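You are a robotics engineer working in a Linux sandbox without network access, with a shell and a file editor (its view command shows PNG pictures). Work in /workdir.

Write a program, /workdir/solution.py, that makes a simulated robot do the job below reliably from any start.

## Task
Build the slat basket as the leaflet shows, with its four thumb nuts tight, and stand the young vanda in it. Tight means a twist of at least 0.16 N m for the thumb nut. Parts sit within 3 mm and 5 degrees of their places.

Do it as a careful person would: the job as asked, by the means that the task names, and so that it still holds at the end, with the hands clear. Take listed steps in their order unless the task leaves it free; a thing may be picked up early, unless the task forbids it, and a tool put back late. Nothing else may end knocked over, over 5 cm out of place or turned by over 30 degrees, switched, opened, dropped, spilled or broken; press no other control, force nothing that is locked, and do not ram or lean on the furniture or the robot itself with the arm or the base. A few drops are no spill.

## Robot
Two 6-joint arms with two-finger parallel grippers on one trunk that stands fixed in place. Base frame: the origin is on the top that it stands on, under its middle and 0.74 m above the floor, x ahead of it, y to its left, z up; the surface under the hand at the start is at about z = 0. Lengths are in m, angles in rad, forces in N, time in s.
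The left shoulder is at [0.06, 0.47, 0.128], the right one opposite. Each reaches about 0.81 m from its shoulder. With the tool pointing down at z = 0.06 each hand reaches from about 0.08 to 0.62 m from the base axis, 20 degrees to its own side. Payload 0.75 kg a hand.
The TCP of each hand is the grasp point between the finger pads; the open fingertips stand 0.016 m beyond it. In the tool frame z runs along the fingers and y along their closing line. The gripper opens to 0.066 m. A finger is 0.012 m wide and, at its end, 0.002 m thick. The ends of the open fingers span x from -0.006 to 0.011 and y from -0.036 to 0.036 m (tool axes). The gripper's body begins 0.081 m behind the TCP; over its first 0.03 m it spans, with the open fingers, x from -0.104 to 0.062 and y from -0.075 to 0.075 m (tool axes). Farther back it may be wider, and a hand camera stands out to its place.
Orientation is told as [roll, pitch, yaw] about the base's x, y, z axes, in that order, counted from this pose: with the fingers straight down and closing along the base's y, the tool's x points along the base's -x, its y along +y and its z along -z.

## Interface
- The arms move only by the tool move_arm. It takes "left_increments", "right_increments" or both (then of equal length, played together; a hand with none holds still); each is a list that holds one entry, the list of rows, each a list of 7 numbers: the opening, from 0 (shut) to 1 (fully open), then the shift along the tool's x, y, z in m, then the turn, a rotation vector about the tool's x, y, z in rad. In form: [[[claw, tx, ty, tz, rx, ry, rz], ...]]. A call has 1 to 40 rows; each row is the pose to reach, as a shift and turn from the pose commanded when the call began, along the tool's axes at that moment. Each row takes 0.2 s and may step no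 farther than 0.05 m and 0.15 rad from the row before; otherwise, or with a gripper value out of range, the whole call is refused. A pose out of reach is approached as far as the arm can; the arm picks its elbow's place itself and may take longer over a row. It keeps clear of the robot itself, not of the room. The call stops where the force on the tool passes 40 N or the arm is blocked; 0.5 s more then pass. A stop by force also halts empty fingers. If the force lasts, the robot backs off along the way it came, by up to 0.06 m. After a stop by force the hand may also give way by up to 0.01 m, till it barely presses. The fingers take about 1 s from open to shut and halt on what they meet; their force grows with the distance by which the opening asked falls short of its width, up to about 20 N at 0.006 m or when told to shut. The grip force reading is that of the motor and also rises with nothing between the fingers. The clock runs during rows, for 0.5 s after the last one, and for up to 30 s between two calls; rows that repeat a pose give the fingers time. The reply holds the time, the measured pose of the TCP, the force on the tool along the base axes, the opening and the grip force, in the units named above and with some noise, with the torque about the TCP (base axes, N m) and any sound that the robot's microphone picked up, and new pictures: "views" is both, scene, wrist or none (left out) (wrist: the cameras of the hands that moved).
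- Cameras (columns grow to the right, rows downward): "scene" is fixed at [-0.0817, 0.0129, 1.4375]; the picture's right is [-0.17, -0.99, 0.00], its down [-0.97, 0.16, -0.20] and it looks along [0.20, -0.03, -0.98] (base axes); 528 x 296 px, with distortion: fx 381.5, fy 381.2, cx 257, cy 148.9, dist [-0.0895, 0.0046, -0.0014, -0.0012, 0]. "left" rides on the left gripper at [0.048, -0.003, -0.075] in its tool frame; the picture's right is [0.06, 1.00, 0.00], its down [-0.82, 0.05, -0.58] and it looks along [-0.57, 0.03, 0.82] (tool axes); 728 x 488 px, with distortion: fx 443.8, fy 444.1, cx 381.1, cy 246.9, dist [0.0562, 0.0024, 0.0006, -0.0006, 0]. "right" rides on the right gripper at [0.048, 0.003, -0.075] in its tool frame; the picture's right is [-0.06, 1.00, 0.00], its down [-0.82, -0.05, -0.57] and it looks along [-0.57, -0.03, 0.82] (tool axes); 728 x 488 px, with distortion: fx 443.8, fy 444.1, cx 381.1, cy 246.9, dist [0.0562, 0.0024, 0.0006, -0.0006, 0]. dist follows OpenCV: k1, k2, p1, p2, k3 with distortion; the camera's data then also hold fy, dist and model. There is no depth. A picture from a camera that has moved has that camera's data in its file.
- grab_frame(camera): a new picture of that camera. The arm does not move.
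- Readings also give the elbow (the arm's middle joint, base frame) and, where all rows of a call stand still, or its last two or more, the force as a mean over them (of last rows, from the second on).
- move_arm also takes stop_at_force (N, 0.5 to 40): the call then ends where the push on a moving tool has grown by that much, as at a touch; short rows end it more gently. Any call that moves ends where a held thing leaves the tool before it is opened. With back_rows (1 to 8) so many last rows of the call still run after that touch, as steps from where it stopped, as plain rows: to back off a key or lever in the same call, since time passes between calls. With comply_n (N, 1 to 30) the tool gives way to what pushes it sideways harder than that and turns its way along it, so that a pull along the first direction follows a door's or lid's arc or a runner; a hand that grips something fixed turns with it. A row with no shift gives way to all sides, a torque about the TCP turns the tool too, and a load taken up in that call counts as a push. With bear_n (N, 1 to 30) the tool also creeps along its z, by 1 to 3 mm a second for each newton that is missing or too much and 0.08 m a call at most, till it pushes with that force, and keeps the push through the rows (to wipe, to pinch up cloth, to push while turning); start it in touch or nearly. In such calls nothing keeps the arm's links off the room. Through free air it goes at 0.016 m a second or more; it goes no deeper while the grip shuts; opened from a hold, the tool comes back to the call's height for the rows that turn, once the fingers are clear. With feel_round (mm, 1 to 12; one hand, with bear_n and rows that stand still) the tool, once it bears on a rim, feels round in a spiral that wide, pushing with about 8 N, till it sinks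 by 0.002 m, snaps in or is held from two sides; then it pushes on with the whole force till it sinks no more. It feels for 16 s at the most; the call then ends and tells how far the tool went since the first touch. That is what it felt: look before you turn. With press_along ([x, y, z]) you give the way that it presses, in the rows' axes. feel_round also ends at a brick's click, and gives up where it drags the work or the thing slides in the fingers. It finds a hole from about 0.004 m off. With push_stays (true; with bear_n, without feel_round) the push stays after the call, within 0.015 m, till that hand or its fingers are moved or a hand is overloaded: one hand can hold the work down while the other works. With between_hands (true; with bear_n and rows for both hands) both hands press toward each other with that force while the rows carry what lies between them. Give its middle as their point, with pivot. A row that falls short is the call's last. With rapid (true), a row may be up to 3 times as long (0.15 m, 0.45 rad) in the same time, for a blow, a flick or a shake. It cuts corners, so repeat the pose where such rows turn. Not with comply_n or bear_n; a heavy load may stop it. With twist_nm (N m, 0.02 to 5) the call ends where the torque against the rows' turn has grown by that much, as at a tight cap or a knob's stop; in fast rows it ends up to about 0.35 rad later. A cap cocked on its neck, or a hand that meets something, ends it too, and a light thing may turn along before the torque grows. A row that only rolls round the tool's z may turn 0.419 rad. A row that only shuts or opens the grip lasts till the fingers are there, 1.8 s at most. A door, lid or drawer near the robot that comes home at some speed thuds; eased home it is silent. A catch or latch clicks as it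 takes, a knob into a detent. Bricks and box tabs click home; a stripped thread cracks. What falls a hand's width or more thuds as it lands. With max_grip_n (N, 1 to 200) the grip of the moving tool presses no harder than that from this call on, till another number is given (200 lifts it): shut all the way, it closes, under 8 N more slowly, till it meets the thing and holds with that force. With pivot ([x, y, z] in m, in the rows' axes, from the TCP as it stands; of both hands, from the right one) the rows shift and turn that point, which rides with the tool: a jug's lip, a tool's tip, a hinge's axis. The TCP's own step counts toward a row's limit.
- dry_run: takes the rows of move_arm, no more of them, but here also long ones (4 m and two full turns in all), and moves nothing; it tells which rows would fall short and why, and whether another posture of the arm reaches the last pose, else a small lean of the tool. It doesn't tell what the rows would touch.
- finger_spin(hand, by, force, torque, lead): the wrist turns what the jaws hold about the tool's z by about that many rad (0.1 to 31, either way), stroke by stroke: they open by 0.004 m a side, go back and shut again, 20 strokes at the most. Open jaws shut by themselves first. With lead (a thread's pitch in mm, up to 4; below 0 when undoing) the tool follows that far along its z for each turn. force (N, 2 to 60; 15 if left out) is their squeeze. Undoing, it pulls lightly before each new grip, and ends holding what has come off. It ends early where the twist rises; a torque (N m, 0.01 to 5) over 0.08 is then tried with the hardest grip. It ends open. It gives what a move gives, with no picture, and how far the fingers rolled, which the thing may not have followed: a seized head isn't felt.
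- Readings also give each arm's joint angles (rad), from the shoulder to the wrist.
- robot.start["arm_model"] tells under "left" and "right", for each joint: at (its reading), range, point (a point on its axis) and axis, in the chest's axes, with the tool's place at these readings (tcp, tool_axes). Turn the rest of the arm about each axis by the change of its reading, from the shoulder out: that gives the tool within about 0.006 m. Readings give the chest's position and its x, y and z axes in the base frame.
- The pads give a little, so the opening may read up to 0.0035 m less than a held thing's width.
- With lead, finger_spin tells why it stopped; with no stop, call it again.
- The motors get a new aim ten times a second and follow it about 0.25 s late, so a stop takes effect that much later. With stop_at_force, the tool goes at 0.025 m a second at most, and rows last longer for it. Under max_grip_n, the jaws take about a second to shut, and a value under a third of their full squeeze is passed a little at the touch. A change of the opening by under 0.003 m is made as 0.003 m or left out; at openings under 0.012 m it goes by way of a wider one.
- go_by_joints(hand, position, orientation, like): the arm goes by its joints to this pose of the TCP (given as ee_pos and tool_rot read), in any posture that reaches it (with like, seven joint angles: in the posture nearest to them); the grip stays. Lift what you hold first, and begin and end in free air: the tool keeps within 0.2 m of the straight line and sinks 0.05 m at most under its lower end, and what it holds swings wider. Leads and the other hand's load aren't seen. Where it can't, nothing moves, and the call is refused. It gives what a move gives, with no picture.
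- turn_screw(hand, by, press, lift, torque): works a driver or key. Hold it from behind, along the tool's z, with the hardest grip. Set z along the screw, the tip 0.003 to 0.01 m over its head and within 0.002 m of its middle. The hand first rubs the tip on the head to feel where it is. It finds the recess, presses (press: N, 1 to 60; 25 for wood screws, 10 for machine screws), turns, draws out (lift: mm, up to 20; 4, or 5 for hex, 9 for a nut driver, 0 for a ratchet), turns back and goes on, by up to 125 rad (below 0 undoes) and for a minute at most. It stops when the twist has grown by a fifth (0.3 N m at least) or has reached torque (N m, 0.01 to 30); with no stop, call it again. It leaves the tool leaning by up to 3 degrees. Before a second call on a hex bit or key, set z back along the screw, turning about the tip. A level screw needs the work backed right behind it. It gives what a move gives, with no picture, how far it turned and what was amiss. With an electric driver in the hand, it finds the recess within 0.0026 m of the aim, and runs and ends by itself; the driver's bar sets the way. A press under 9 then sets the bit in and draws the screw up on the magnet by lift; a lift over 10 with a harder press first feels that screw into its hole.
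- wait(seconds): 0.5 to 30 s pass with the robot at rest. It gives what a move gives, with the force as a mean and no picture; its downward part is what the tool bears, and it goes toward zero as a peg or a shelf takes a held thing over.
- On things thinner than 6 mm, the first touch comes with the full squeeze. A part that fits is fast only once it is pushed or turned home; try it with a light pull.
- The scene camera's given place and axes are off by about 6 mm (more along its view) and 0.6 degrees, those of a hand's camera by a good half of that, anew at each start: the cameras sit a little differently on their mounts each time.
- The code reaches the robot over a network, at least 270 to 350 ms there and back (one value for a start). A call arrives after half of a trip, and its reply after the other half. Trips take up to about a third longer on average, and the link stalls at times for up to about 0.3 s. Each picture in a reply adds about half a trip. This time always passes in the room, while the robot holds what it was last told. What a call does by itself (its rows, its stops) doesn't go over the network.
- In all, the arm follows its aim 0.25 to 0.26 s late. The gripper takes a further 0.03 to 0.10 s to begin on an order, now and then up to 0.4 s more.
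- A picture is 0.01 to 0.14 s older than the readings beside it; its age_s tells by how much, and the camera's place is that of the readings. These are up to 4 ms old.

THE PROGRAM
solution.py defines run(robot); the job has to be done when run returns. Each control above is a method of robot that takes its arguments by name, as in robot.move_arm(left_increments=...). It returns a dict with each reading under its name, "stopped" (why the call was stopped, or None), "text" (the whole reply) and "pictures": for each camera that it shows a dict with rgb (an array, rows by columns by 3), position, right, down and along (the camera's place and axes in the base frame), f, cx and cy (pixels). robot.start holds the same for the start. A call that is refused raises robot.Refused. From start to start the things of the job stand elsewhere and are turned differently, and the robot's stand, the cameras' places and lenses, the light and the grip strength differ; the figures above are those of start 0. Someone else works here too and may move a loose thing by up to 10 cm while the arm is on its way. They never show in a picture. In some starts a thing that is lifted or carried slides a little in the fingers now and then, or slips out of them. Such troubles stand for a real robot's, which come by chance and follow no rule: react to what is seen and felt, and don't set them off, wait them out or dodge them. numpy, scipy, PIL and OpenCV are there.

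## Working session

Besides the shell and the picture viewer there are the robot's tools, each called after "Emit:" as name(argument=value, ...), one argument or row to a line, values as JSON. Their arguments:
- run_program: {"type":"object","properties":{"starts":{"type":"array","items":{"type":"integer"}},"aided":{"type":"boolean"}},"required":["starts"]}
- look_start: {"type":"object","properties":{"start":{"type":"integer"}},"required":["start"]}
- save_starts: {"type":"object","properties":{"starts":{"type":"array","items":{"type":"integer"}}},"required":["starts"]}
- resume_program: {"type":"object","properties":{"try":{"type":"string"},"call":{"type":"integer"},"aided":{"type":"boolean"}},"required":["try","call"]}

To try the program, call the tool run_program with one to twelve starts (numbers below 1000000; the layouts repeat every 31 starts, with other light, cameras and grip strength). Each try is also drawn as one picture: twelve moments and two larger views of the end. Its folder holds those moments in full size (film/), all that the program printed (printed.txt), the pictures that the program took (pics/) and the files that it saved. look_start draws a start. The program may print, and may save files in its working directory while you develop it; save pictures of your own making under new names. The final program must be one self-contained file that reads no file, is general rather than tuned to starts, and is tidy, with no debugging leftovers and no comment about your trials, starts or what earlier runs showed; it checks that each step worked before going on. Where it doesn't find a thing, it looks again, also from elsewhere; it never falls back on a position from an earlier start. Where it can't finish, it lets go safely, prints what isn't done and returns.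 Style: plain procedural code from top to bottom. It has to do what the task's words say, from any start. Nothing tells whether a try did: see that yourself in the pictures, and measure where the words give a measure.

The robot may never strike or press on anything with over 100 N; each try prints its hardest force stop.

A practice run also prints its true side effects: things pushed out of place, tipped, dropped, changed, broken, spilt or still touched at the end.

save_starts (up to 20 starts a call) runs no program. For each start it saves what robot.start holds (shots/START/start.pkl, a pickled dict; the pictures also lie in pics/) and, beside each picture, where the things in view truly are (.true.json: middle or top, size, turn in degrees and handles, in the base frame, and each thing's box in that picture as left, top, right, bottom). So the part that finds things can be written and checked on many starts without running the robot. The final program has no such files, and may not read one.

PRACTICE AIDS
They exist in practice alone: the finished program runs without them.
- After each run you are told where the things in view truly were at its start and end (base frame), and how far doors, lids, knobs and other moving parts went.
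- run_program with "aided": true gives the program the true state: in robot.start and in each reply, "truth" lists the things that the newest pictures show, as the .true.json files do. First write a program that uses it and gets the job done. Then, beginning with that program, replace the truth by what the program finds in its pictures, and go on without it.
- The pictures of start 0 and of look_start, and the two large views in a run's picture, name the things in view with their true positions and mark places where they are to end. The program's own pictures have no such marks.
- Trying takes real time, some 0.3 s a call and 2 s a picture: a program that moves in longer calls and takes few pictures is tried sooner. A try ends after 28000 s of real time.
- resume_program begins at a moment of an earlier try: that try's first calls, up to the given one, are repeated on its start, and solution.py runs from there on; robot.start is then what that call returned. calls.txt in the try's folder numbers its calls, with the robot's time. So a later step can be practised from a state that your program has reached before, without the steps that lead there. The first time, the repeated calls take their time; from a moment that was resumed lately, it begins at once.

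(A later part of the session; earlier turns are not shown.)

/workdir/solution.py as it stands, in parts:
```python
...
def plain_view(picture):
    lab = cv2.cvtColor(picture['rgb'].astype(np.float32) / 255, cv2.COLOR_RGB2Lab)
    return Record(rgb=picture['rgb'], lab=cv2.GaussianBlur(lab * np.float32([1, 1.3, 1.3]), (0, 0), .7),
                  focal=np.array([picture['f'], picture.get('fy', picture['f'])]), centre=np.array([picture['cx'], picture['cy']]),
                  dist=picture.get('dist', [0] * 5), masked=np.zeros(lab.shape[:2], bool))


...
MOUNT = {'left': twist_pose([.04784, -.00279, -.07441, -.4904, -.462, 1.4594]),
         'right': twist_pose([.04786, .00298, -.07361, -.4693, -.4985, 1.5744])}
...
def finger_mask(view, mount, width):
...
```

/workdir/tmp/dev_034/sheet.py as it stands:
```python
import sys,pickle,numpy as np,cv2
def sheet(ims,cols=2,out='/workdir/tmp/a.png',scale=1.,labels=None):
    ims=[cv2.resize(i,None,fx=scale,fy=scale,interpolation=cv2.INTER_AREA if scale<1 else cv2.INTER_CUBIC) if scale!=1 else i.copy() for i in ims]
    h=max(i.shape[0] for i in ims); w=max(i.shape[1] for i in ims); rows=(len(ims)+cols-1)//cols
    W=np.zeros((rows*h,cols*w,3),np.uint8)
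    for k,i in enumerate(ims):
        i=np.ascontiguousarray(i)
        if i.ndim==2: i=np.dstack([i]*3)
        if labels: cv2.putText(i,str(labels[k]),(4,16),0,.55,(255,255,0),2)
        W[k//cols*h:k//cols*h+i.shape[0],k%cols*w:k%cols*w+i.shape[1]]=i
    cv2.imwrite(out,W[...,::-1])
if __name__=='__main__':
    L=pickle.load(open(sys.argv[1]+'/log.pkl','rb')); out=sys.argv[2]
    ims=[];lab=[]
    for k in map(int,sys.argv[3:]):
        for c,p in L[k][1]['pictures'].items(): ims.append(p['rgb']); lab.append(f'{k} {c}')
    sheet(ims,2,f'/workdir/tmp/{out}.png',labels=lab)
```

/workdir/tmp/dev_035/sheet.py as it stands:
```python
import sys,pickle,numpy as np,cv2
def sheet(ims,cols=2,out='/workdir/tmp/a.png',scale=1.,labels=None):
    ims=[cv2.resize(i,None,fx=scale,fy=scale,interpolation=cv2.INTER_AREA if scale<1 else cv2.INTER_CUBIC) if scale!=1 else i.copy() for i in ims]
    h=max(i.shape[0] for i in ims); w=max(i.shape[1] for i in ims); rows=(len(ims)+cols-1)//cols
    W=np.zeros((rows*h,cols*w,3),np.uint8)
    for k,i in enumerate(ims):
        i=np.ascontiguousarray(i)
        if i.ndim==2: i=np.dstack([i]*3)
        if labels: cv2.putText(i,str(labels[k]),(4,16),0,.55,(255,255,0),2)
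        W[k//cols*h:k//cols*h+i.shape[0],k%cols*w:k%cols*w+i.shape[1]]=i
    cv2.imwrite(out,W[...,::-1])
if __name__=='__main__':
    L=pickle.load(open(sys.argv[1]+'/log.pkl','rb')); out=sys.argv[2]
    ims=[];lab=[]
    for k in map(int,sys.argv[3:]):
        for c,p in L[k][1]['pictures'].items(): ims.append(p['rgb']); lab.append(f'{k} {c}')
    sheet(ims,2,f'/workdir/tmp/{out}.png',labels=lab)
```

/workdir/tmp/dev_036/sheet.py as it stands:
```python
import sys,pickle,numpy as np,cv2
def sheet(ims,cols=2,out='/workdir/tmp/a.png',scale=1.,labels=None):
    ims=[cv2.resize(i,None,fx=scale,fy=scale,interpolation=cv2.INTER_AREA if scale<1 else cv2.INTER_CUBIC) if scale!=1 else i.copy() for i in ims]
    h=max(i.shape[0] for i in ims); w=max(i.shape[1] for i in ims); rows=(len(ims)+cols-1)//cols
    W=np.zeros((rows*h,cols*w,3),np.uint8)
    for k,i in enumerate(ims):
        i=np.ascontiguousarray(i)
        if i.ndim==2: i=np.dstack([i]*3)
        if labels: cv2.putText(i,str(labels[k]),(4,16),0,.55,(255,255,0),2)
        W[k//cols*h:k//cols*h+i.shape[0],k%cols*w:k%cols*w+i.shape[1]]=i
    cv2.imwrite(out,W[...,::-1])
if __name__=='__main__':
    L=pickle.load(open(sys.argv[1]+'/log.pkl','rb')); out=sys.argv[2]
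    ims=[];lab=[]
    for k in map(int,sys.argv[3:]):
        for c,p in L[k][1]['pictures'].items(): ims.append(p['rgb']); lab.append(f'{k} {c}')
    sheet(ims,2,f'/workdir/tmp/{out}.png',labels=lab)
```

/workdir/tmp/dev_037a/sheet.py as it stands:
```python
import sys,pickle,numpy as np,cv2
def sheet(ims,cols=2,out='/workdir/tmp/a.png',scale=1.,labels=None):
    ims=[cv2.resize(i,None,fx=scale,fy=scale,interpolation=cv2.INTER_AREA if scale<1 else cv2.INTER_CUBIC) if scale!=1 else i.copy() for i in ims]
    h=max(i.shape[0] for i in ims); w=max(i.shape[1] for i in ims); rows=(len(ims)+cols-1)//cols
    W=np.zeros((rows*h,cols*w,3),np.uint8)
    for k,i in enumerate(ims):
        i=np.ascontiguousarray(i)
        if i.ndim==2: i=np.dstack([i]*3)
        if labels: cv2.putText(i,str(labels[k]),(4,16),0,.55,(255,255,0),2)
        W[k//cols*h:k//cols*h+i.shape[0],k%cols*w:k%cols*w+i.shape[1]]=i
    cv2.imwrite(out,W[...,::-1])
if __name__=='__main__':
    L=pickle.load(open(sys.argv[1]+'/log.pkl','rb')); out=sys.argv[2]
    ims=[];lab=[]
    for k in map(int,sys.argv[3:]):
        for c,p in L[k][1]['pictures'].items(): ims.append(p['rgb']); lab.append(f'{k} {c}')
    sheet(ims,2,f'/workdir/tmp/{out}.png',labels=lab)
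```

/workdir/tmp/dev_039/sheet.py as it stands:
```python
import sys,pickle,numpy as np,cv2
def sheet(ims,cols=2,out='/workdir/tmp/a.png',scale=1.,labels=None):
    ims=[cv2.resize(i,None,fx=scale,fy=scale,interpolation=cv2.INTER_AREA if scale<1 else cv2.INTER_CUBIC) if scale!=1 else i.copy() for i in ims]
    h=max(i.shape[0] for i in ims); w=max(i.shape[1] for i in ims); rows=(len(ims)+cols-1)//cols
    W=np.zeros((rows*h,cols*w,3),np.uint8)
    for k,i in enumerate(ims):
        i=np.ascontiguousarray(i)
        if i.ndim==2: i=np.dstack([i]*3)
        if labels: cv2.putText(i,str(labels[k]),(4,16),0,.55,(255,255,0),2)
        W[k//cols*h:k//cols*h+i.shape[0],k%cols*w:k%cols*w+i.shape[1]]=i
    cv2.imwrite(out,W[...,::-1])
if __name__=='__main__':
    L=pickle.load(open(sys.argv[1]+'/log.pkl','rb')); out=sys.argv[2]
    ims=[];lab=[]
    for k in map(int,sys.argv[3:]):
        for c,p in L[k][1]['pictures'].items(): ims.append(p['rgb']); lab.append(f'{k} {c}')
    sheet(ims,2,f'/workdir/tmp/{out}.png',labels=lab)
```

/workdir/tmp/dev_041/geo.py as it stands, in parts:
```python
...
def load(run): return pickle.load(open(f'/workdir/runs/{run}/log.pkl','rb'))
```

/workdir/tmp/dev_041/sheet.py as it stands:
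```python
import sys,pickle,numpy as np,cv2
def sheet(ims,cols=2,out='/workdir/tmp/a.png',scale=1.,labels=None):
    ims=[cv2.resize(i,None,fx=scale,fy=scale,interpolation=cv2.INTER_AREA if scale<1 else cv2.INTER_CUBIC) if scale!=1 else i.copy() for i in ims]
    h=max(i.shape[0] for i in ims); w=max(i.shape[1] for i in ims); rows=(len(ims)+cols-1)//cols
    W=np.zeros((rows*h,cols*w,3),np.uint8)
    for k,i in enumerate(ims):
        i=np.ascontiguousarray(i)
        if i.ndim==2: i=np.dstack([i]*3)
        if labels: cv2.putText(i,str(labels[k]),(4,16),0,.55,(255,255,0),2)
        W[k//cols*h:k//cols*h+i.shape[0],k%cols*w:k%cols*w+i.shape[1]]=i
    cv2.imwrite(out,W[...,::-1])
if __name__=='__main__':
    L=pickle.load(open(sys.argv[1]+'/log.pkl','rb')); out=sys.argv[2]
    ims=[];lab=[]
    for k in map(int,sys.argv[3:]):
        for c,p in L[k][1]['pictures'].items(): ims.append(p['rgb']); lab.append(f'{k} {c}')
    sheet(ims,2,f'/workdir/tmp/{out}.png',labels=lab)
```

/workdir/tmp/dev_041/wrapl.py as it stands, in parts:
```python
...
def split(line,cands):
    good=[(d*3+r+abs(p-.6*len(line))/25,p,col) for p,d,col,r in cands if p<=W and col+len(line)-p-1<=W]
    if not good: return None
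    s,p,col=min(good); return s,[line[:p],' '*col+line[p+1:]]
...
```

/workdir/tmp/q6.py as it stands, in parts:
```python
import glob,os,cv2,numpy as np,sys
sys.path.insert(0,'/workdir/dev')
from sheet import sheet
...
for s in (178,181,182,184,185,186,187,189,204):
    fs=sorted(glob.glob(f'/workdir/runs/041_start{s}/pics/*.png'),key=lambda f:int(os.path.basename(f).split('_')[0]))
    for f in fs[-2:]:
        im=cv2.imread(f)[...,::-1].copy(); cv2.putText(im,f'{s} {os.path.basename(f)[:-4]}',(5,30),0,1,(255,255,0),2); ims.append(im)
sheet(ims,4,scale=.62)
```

View /workdir/tmp/ends.png

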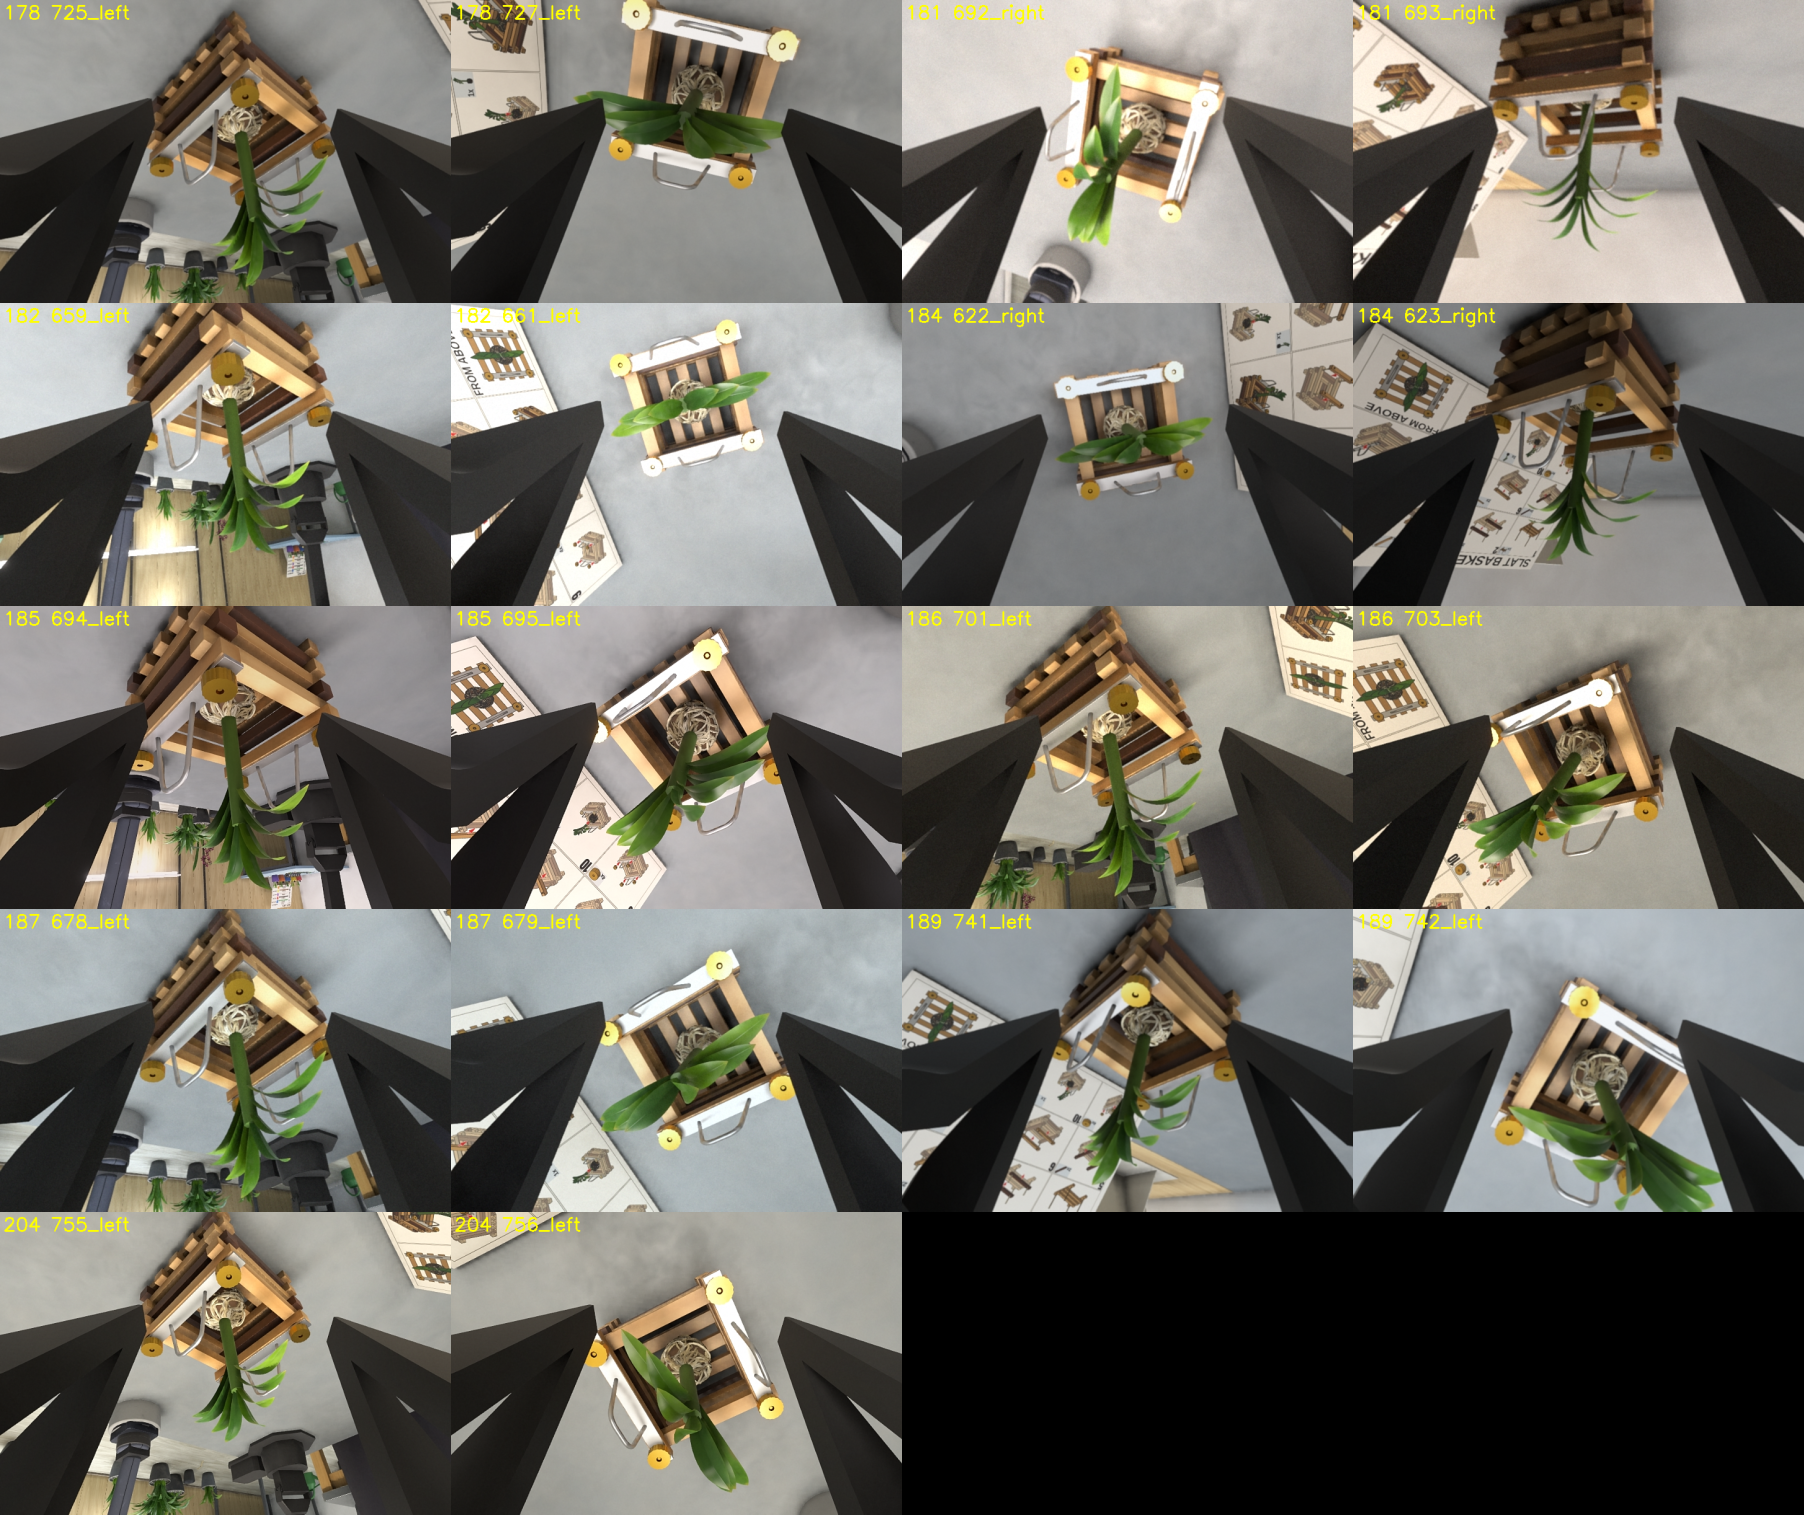

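View /workdir/tmp/a.png

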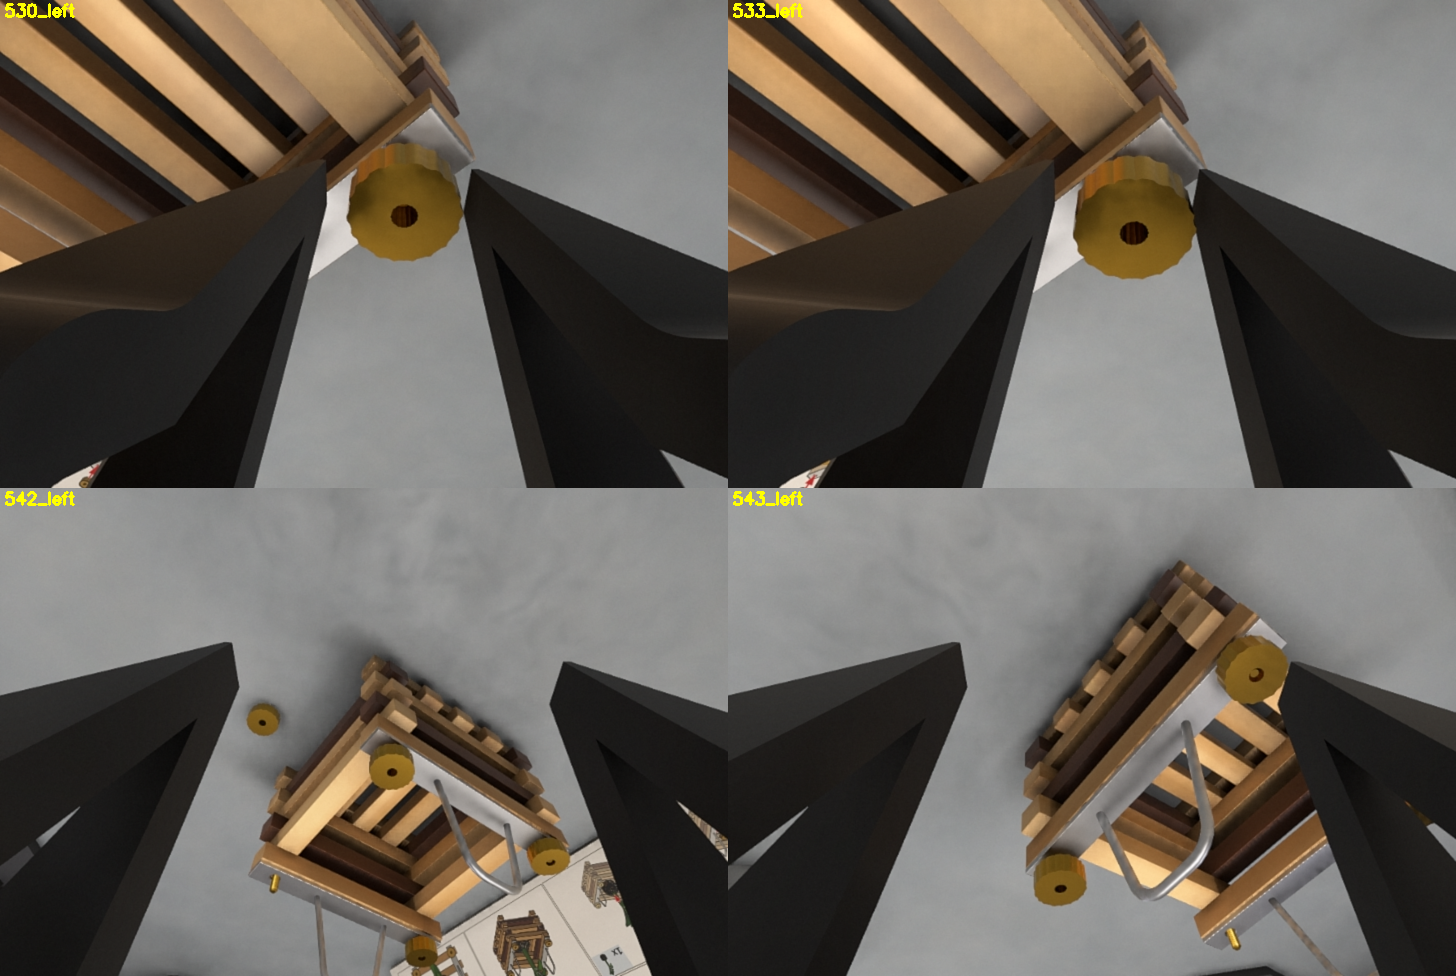

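```bash
cd /workdir; sed -n 1,158p dev/m_move.py; for s in 178 181 182 183 184 185 186 187 189 204; do echo $s $(grep -c go_by_joints runs/041_start$s/calls.txt) $(grep -vc "move_arm\|go_by_joints" runs/041_start$s/calls.txt); done; cat runs/041_start183/printed.txt
```

```text
from m_plan import *

# ---------------------------------------------------------------- moving an arm

START_SAG = np.array([0., -.012, -.008, 0., 0., 0.])
START_PLAY = np.array([.0025, .012, .009, .003, .004, .004])


def new_arm(side):
    return Record(side=side, q=None, command=None, edge=np.zeros(6), sag=START_SAG.copy(), play=START_PLAY.copy(),
                  opening=FULL_OPEN, width=FULL_OPEN, load=None, parked=False, view=None, barred=[])


def take_readings(job, reply):
    job.clock = reply['t']
    for arm in job.arms.values():
        arm.q = solve_joints(arm.side, read_pose(reply, arm.side))
        arm.width, arm.angles = reply[arm.side + '_grip_width'], list(reply[arm.side + '_joint angles'])
        arm.force, arm.moment = np.array(reply[arm.side + '_force']), np.array(reply[arm.side + '_moment'])
        if arm.side in reply.get('pictures', {}):
            arm.view = hand_view(job, reply, arm.side)
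    return reply


def send_rows(job, arm, commands, openings=None, **options):
    """Sends joint commands, one for each row, as increments of the tool; tells why the call ended early, if it did."""
    origin = inverse(forward(arm.side, arm.command))
    openings = openings or [arm.opening] * len(commands)
    rows = [[opening / FULL_OPEN, *map(float, pose_twist(origin @ T))] for opening, T in zip(openings, forward(arm.side, np.array(commands)))]
    arm.command, arm.parked = commands[-1], False
    try:
        reply = take_readings(job, job.robot.move_arm(**options, **{arm.side + '_increments': [rows]}))
    except job.robot.Refused as refusal:
        return str(refusal)
    if 'out of reach' in reply['text']:
        arm.barred.append(arm.q)
        return 'out of reach'
    return reply['stopped']


def play_rows(job, arm, commands, openings=None, **options):
    """Plays the commands; a stop leaves both arms commanded to where they are."""
    stopped = send_rows(job, arm, commands, openings, **options)
    if stopped:
        log('STOPPED', stopped, 'M', arm.moment * 100, 'lead', (arm.command - arm.q) * 1000, own_room(arm.command), [l for l in job.robot.last['text'].split('\n') if 'sound' in l or 'heard' in l or 'out of' in l])  #D
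        for each in (arm, other_arm(job, arm)):
            fix_command(job, each, each.q)
    return stopped


def fix_command(job, arm, q):
    """A short move by joints makes the commanded pose known exactly; where it is refused, the hand first rises and unfolds a little."""
    for _ in range(5):
        arm.command, arm.edge = q + arm.sag, np.zeros(6)
        T = forward(arm.side, arm.command)
        rpy = Rotation.from_matrix((T @ DOWN)[:3, :3]).as_euler('xyz')
        try:
            take_readings(job, job.robot.go_by_joints(hand=arm.side, position=T[:3, 3].tolist(), orientation=rpy.tolist(), like=arm.angles))
            return
        except job.robot.Refused:
            log('FIX REFUSED')  #D
            send_rows(job, arm, [arm.command + [0, -.015, -.03, 0, .045, 0]] * 2, views='none')
            q = arm.q


def spaced(side, path, step):
    """Resamples a joint path into rows no longer than step, easing in and out."""
    fine = np.vstack([np.linspace(a, b, 12, endpoint=False) for a, b in zip(path, path[1:])] + [path[-1]])
    T = forward(side, fine)
    spin = Rotation.from_matrix((inverse(T[:-1]) @ T[1:])[:, :3, :3]).magnitude()
    length = np.r_[0, np.cumsum(np.maximum(norm(np.diff(T[:, :3, 3], axis=0)) / step, spin / min(.105, 4 * step)) + 1e-9)]
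    count = int(length[-1] + 1.9) if length[-1] > .5 else 1
    pace = np.ones(count)
    pace[[0, -1]] = .5
    marks = np.cumsum(pace) / pace.sum() * length[-1]
    return np.stack([np.interp(marks, length, fine[:, j]) for j in range(6)], 1)


def follow(job, arm, path, step=.032, look=False, free=True, **options):
    """Takes the arm's readings along a joint path, leading each joint by its friction."""
    rows = spaced(arm.side, np.vstack([arm.q, path]), step)
    parts = np.array_split(rows, (len(rows) + 33) // 34)
    for part in parts:
        last = part is parts[-1]
        commands, before, begin = [], arm.q, arm.q
        for q in part:
            arm.edge = np.clip(arm.edge + (q - before) / .0006, -1, 1)
            commands.append(q + arm.sag + arm.edge * arm.play)
            before = q
        commands = [(arm.command + commands[0]) / 2] * int(np.abs(commands[0] - arm.command).sum() > .14) + commands
        if play_rows(job, arm, commands + commands[-1:] * (last + (last and look)), views='wrist' if look and last else 'none', **options):
            return False
        if norm((forward(arm.side, arm.q) - forward(arm.side, part[-1]))[:3, 3]) > .03:
            log('SHORT', (arm.q - part[-1]) * 1000, part[-1], arm.force)  #D
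            arm.barred.append(part[-1])
            fix_command(job, arm, arm.q)
            return False
        if free and last:
            miss = np.clip(part[-1] - arm.q, -.02, .02) * (np.abs(arm.edge) == 1)
            arm.sag += .5 * miss
            arm.play = np.clip(arm.play + .12 * miss * arm.edge * (np.abs(part[-1] - begin) > .004), .5 * START_PLAY, 2 * START_PLAY)
    return True


def nudge(job, arm, change, rows=1, eased=False):
    """Changes only some joints. Eased, the lead over their friction is then taken back, so that they don't creep on when shaken."""
    edge = np.where(change == 0, arm.edge, np.sign(change))
    taken_up = arm.command + (edge - arm.edge) * arm.play
    commands, arm.edge = list(np.linspace(taken_up, taken_up + change, rows + 1)[1:]), edge * (not eased)
    ending = commands[-1:] * 3 + [commands[-1] - edge * arm.play] if eased else commands[-1:]
    return not play_rows(job, arm, commands + ending, views='none')


def set_opening(job, arm, opening):
    arm.opening = opening
    if play_rows(job, arm, [arm.command] * 2, views='none'):
        play_rows(job, arm, [arm.command] * 2, views='none')


def relax(job, arm):
    """Takes the command back to where the arm is, so that it no longer bears on what it touches."""
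    arm.edge = np.zeros(6)
    play_rows(job, arm, list(np.linspace(arm.command, arm.q + arm.sag, 4)[1:]), views='none')


def take_picture(job, arm):
    play_rows(job, arm, [arm.command], views='wrist')


def tool_pose(job, arm):
    return true_pose(job, arm.side, arm.q)


def straight(job, arm, T, step=.012, **options):
    """Moves the tool along a straight line to the true pose T."""
    now = tool_pose(job, arm)
    spin = pose_twist(inverse(now) @ T)[3:]
    poses = np.array([shift(*(s * (T - now)[:3, 3])) @ now @ twist_pose(np.r_[0, 0, 0, s * spin]) for s in np.linspace(0, 1, 7)[1:]])
    path = joints_for(job, arm.side, poses)
    path = path[np.isfinite(path).all(1)]
    return len(path) > 0 and follow(job, arm, path, step, **options)


def travel(job, arm, goal, look=False, floor=0., opening=None):
    arm.opening = opening or arm.opening
    path = route(job, arm, goal, floor)
    if path is None:  #D
        log('NO ROUTE', arm.side, goal)  #D
    return path is not None and follow(job, arm, path, look=look)


def park(job, arm):
    for _ in range(3):
        arm.parked = arm.parked or travel(job, arm, park_joints(arm.side), floor=ABOVE_ALL * (not job.surveyed))


def park_joints(side):
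    return solve_joints(side, hand_pose(.3, .36 if side == 'left' else -.36, .33, 0, -.2))
178 2 0
181 4 0
182 2 0
183 4 0
184 2 0
185 2 0
186 2 0
187 2 0
189 4 0
204 6 0
Not done: 2 of 4 thumb nuts to screw tight.
Not done: 1 of 1 vanda to stand in the basket.
```

```bash
cd /workdir && cmp solution.py runs/041_start178/solution.py && echo "same as tested"; grep -n "open(\|pickle\|truth\|import \|print(" solution.py | grep -v "def \|_open" | cut -c1-140; grep -n -i "#.*\(start [0-9]\|trial\|run [0-9]\|earlier\|debug\)" solution.py; cat > tmp/q7.py <<'E'
import glob,os,cv2,json,numpy as np,sys
sys.path.insert(0,'/workdir/dev')
from m_job import *
from sheet import sheet
ims=[]
for s in (178,181,182,183,184,185,186,187,189,204):
    fs=sorted(glob.glob(f'/workdir/runs/041_start{s}/pics/*.png'),key=lambda f:int(os.path.basename(f).split('_')[0]))
    masks={}; seq=''
    for f in fs:
        side=os.path.basename(f)[:-4].split('_')[1]
        if side=='scene': continue
        im=cv2.imread(f)[...,::-1].copy()
        if side not in masks:
            d=json.load(open(f[:-3]+'json')); d['rgb']=im; v=plain_view(d)
            masks[side]=[finger_mask(v,MOUNT[side],w)[::4,::4] for w in (0.,.015,.066)]
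        a=im[::4,::4].astype(int); dark=(a.max(2)<95)&(a.max(2)-a.min(2)<16)
        m0,m1,m2=masks[side]; shut=dark[m0&~m1].mean(); held=dark[m1&~m2].mean()
        c='o' if held<.5 else 'X' if shut>.72 else 'h'; seq+=c
        if c=='X':
            cv2.putText(im,f'{s} {os.path.basename(f)[:-4]}',(5,40),0,1.4,(255,255,0),3); ims.append(im)
    print(s,seq,flush=True)
print(len(ims))
if ims: sheet(ims[:36],6,scale=.35)
E
timeout 200 python3 tmp/q7.py
```

```text
same as tested
8:import cv2
9:import numpy as np
10:from types import SimpleNamespace as Record
11:from scipy.linalg import block_diag
12:from scipy.spatial.transform import Rotation
2490:        print('The base of the basket was not found.')
2492:        print(f'Not done: {left.count(kind)} of {KIT[kind]} {TASKS[kind]}.')
2494:        print('The basket is built, its nuts are tight and the vanda stands in it.')
178 ooooooooooooooooooooooooohhohhhoohhhoohhhoohhhoohhhoohhhoohhhoohhhoohhhoohhhoohhhoohhohhhoooohhhoohhhoohhhhhhhhhhhhhhhoohhhhhhhhhhhhhhhhhoohhhhhhhhhhhhhhhoohhhhhhhhhhhhhhooooohoooohoooohoooohooo
181 oooooooooooooooooooooooooooohhohhhoohhhoooohhhoohhhoohhohhhoohhhooXoohhhoohhhoohhhoohhhoohhhoohhhoooohhhhhoohhhoohhhhhhhhhhhhhhhhoohhhhhhhhhhhhhhoohhhhhhhhhhhhhhhhoohhhhhhhhhhhhhhohooohoooo
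182 ooooooooooooooooooooooooooohhhooohhhoohhhoohhhoohhhooohhhoohhhoohhhoohhhoohhhoohhhoohhhoooohhhoohhhoohhhhhhhhhhhhhhhhoohhhhhhhhhhhhhhhhhoohhhhhhhhhhhhhhoohhohhhhhhhhhhhhhhoXooohhoooohooo
183 oooooooooooooooooooooooohhhoohhhoohhhoohhhoohhhoohhhoohhhoohhhoohhhoohhhoohhhoohhohhhooXoohhhoohhhoohhhhhhhhhhhhhoohhhhhhhhhhhhhhoohhhhhhhhhhoo
184 oooooooooooooooooooooohohhhoohhhoohhhoohhhoohhhoohhhoohhhoohhhoohhhoohhhoohhhoohhhoXXhhoohhhoohhhhhhhhhhhhhhhoohhhhhhhhhhhhhhoohhhhhhhhhhhhhhoohhohhhhhhhhhhhhhhoohoohoooo
185 ooooooooooooooooooooooohhhoohhhoohhhoohhhoohhhoohhhoohhhoohhhoohhhoohhhoohhhoohhhoohhhoohhohhhoohhhhhhhhhhhhhhoohhhhhhhhhhhhhhoohhohhhhhhhhhhhhhhoohhohhhhhhhhhhhhhhohooohoooohooo
186 oooooooooooooooooooohoooooooohhhoohhhoohhhoohhhoohhhoohhhoohhhoohhhhoohhhoohhhoohhhoohhhoooohhhoohhhoohhhhhhhhhhhhhoohhhhhhhhhhhhhhhhoohhohhhhhhhhhhhhhhoohhohhhhhhhhhhhhhhohooohoooohoooohooo
187 ooooooooooooooooooooooooohhhoohhhoohhhoohhhoohhhoohhhoohhhoohhhoohhhhhoohhhoohhhoohhhoooohhhoohhhoohhhhhhhhhhhhhhhoohhhhhhhhhhhhhhhooohhhhhhhhhhhhhoohhohhhhhhhhhhhhhhohooohhoooohoooohooo
189 ooooooooooooooooooooooooooohhohhhooXoohhhoohhhoohhhoohhhoohhhoohhhoohhohhhoohhhoohhhoohhhoohhohhhoooohhhoohhohhhooohhhhhhhhhhhhhoohhhhhhhhhhhhhhhhhoohhhhhhhhhhhhhhhoohhhhhhhhhhhhhhhhhhooooohhoooohooo
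204 oooooooooooooooooooooooohhhoohhhoohhhoohhhoohhhoohhhoohhhoohhohhhoohhhoohhhoohhhoohhoXoohhhoooohhhoohhohhhoohhhhhhhhhhhhhhooXoohhhhhhhhhhhhhhhoooooooooohhooohhhhhhhhhhhhhhooohhohhohhhhhhhhhhhhhhooooohhoooohooo
8
```

```bash
cd /workdir && cp tmp/a.png tmp/flag.png && cat > tmp/q8.py <<'E'
import glob,os,cv2,sys
sys.path.insert(0,'/workdir/dev')
from sheet import sheet
ims=[]
for s,rng in ((204,list(range(118,126))+list(range(136,157))),(186,range(18,22))):
    fs=[f for f in sorted(glob.glob(f'/workdir/runs/041_start{s}/pics/*.png'),key=lambda f:int(os.path.basename(f).split('_')[0])) if 'scene' not in f]
    for k in rng:
        im=cv2.imread(fs[k])[...,::-1].copy(); cv2.putText(im,f'{s} {os.path.basename(fs[k])[:-4]}',(5,40),0,1.4,(255,255,0),3); ims.append(im)
sheet(ims,6,scale=.38)
E
python3 tmp/q8.py
```

```text
(no output)
```

View /workdir/tmp/flag.png

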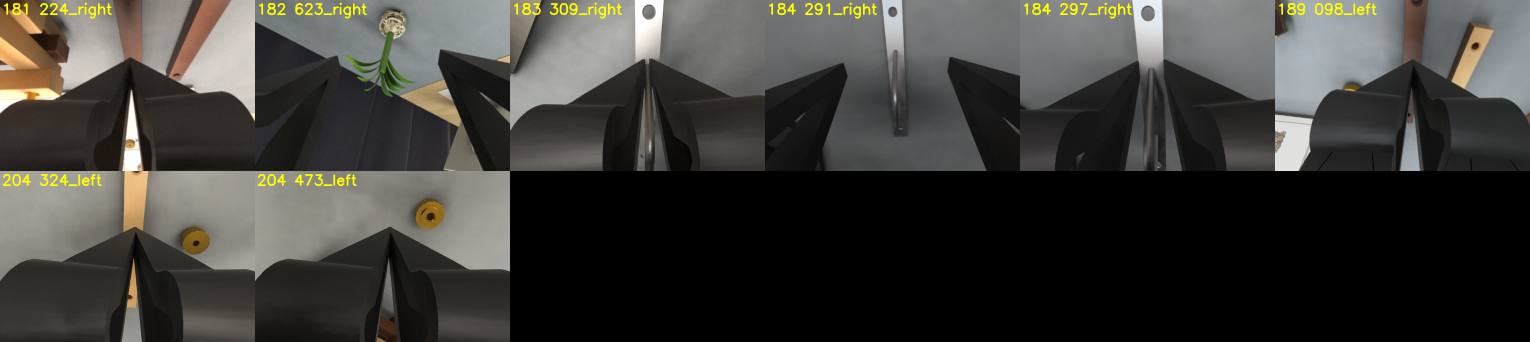

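View /workdir/tmp/a.png

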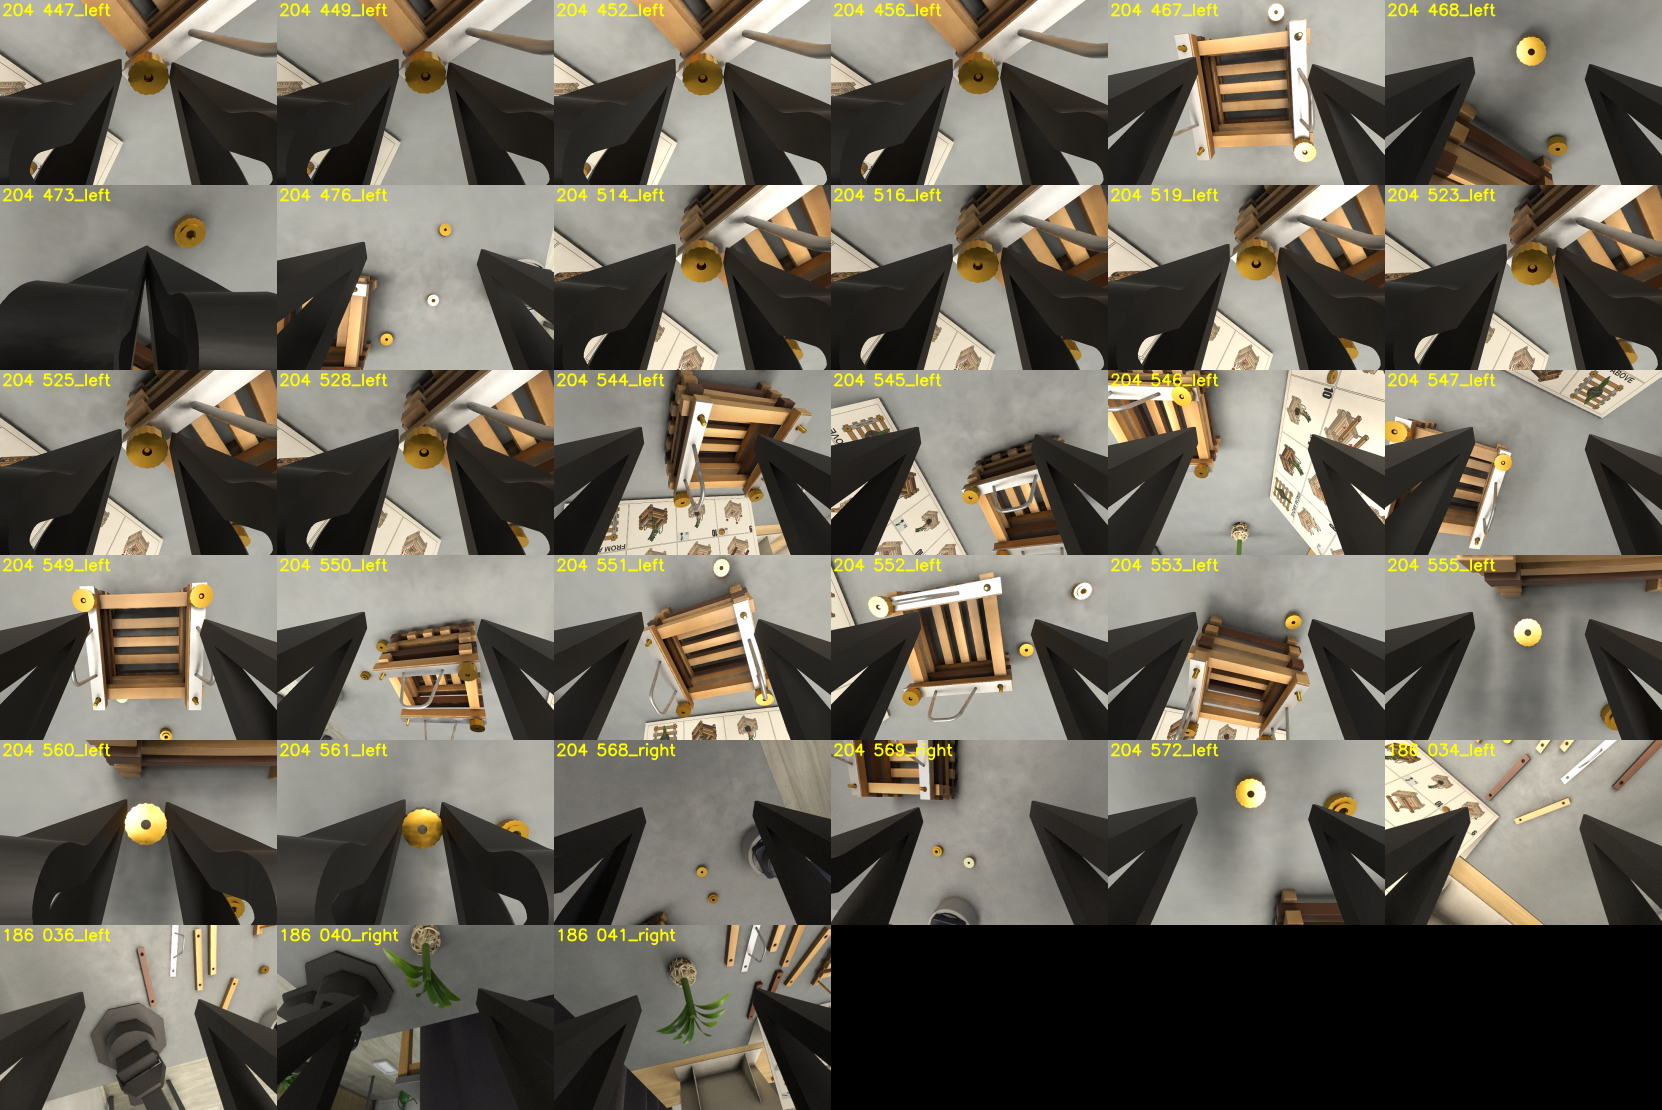

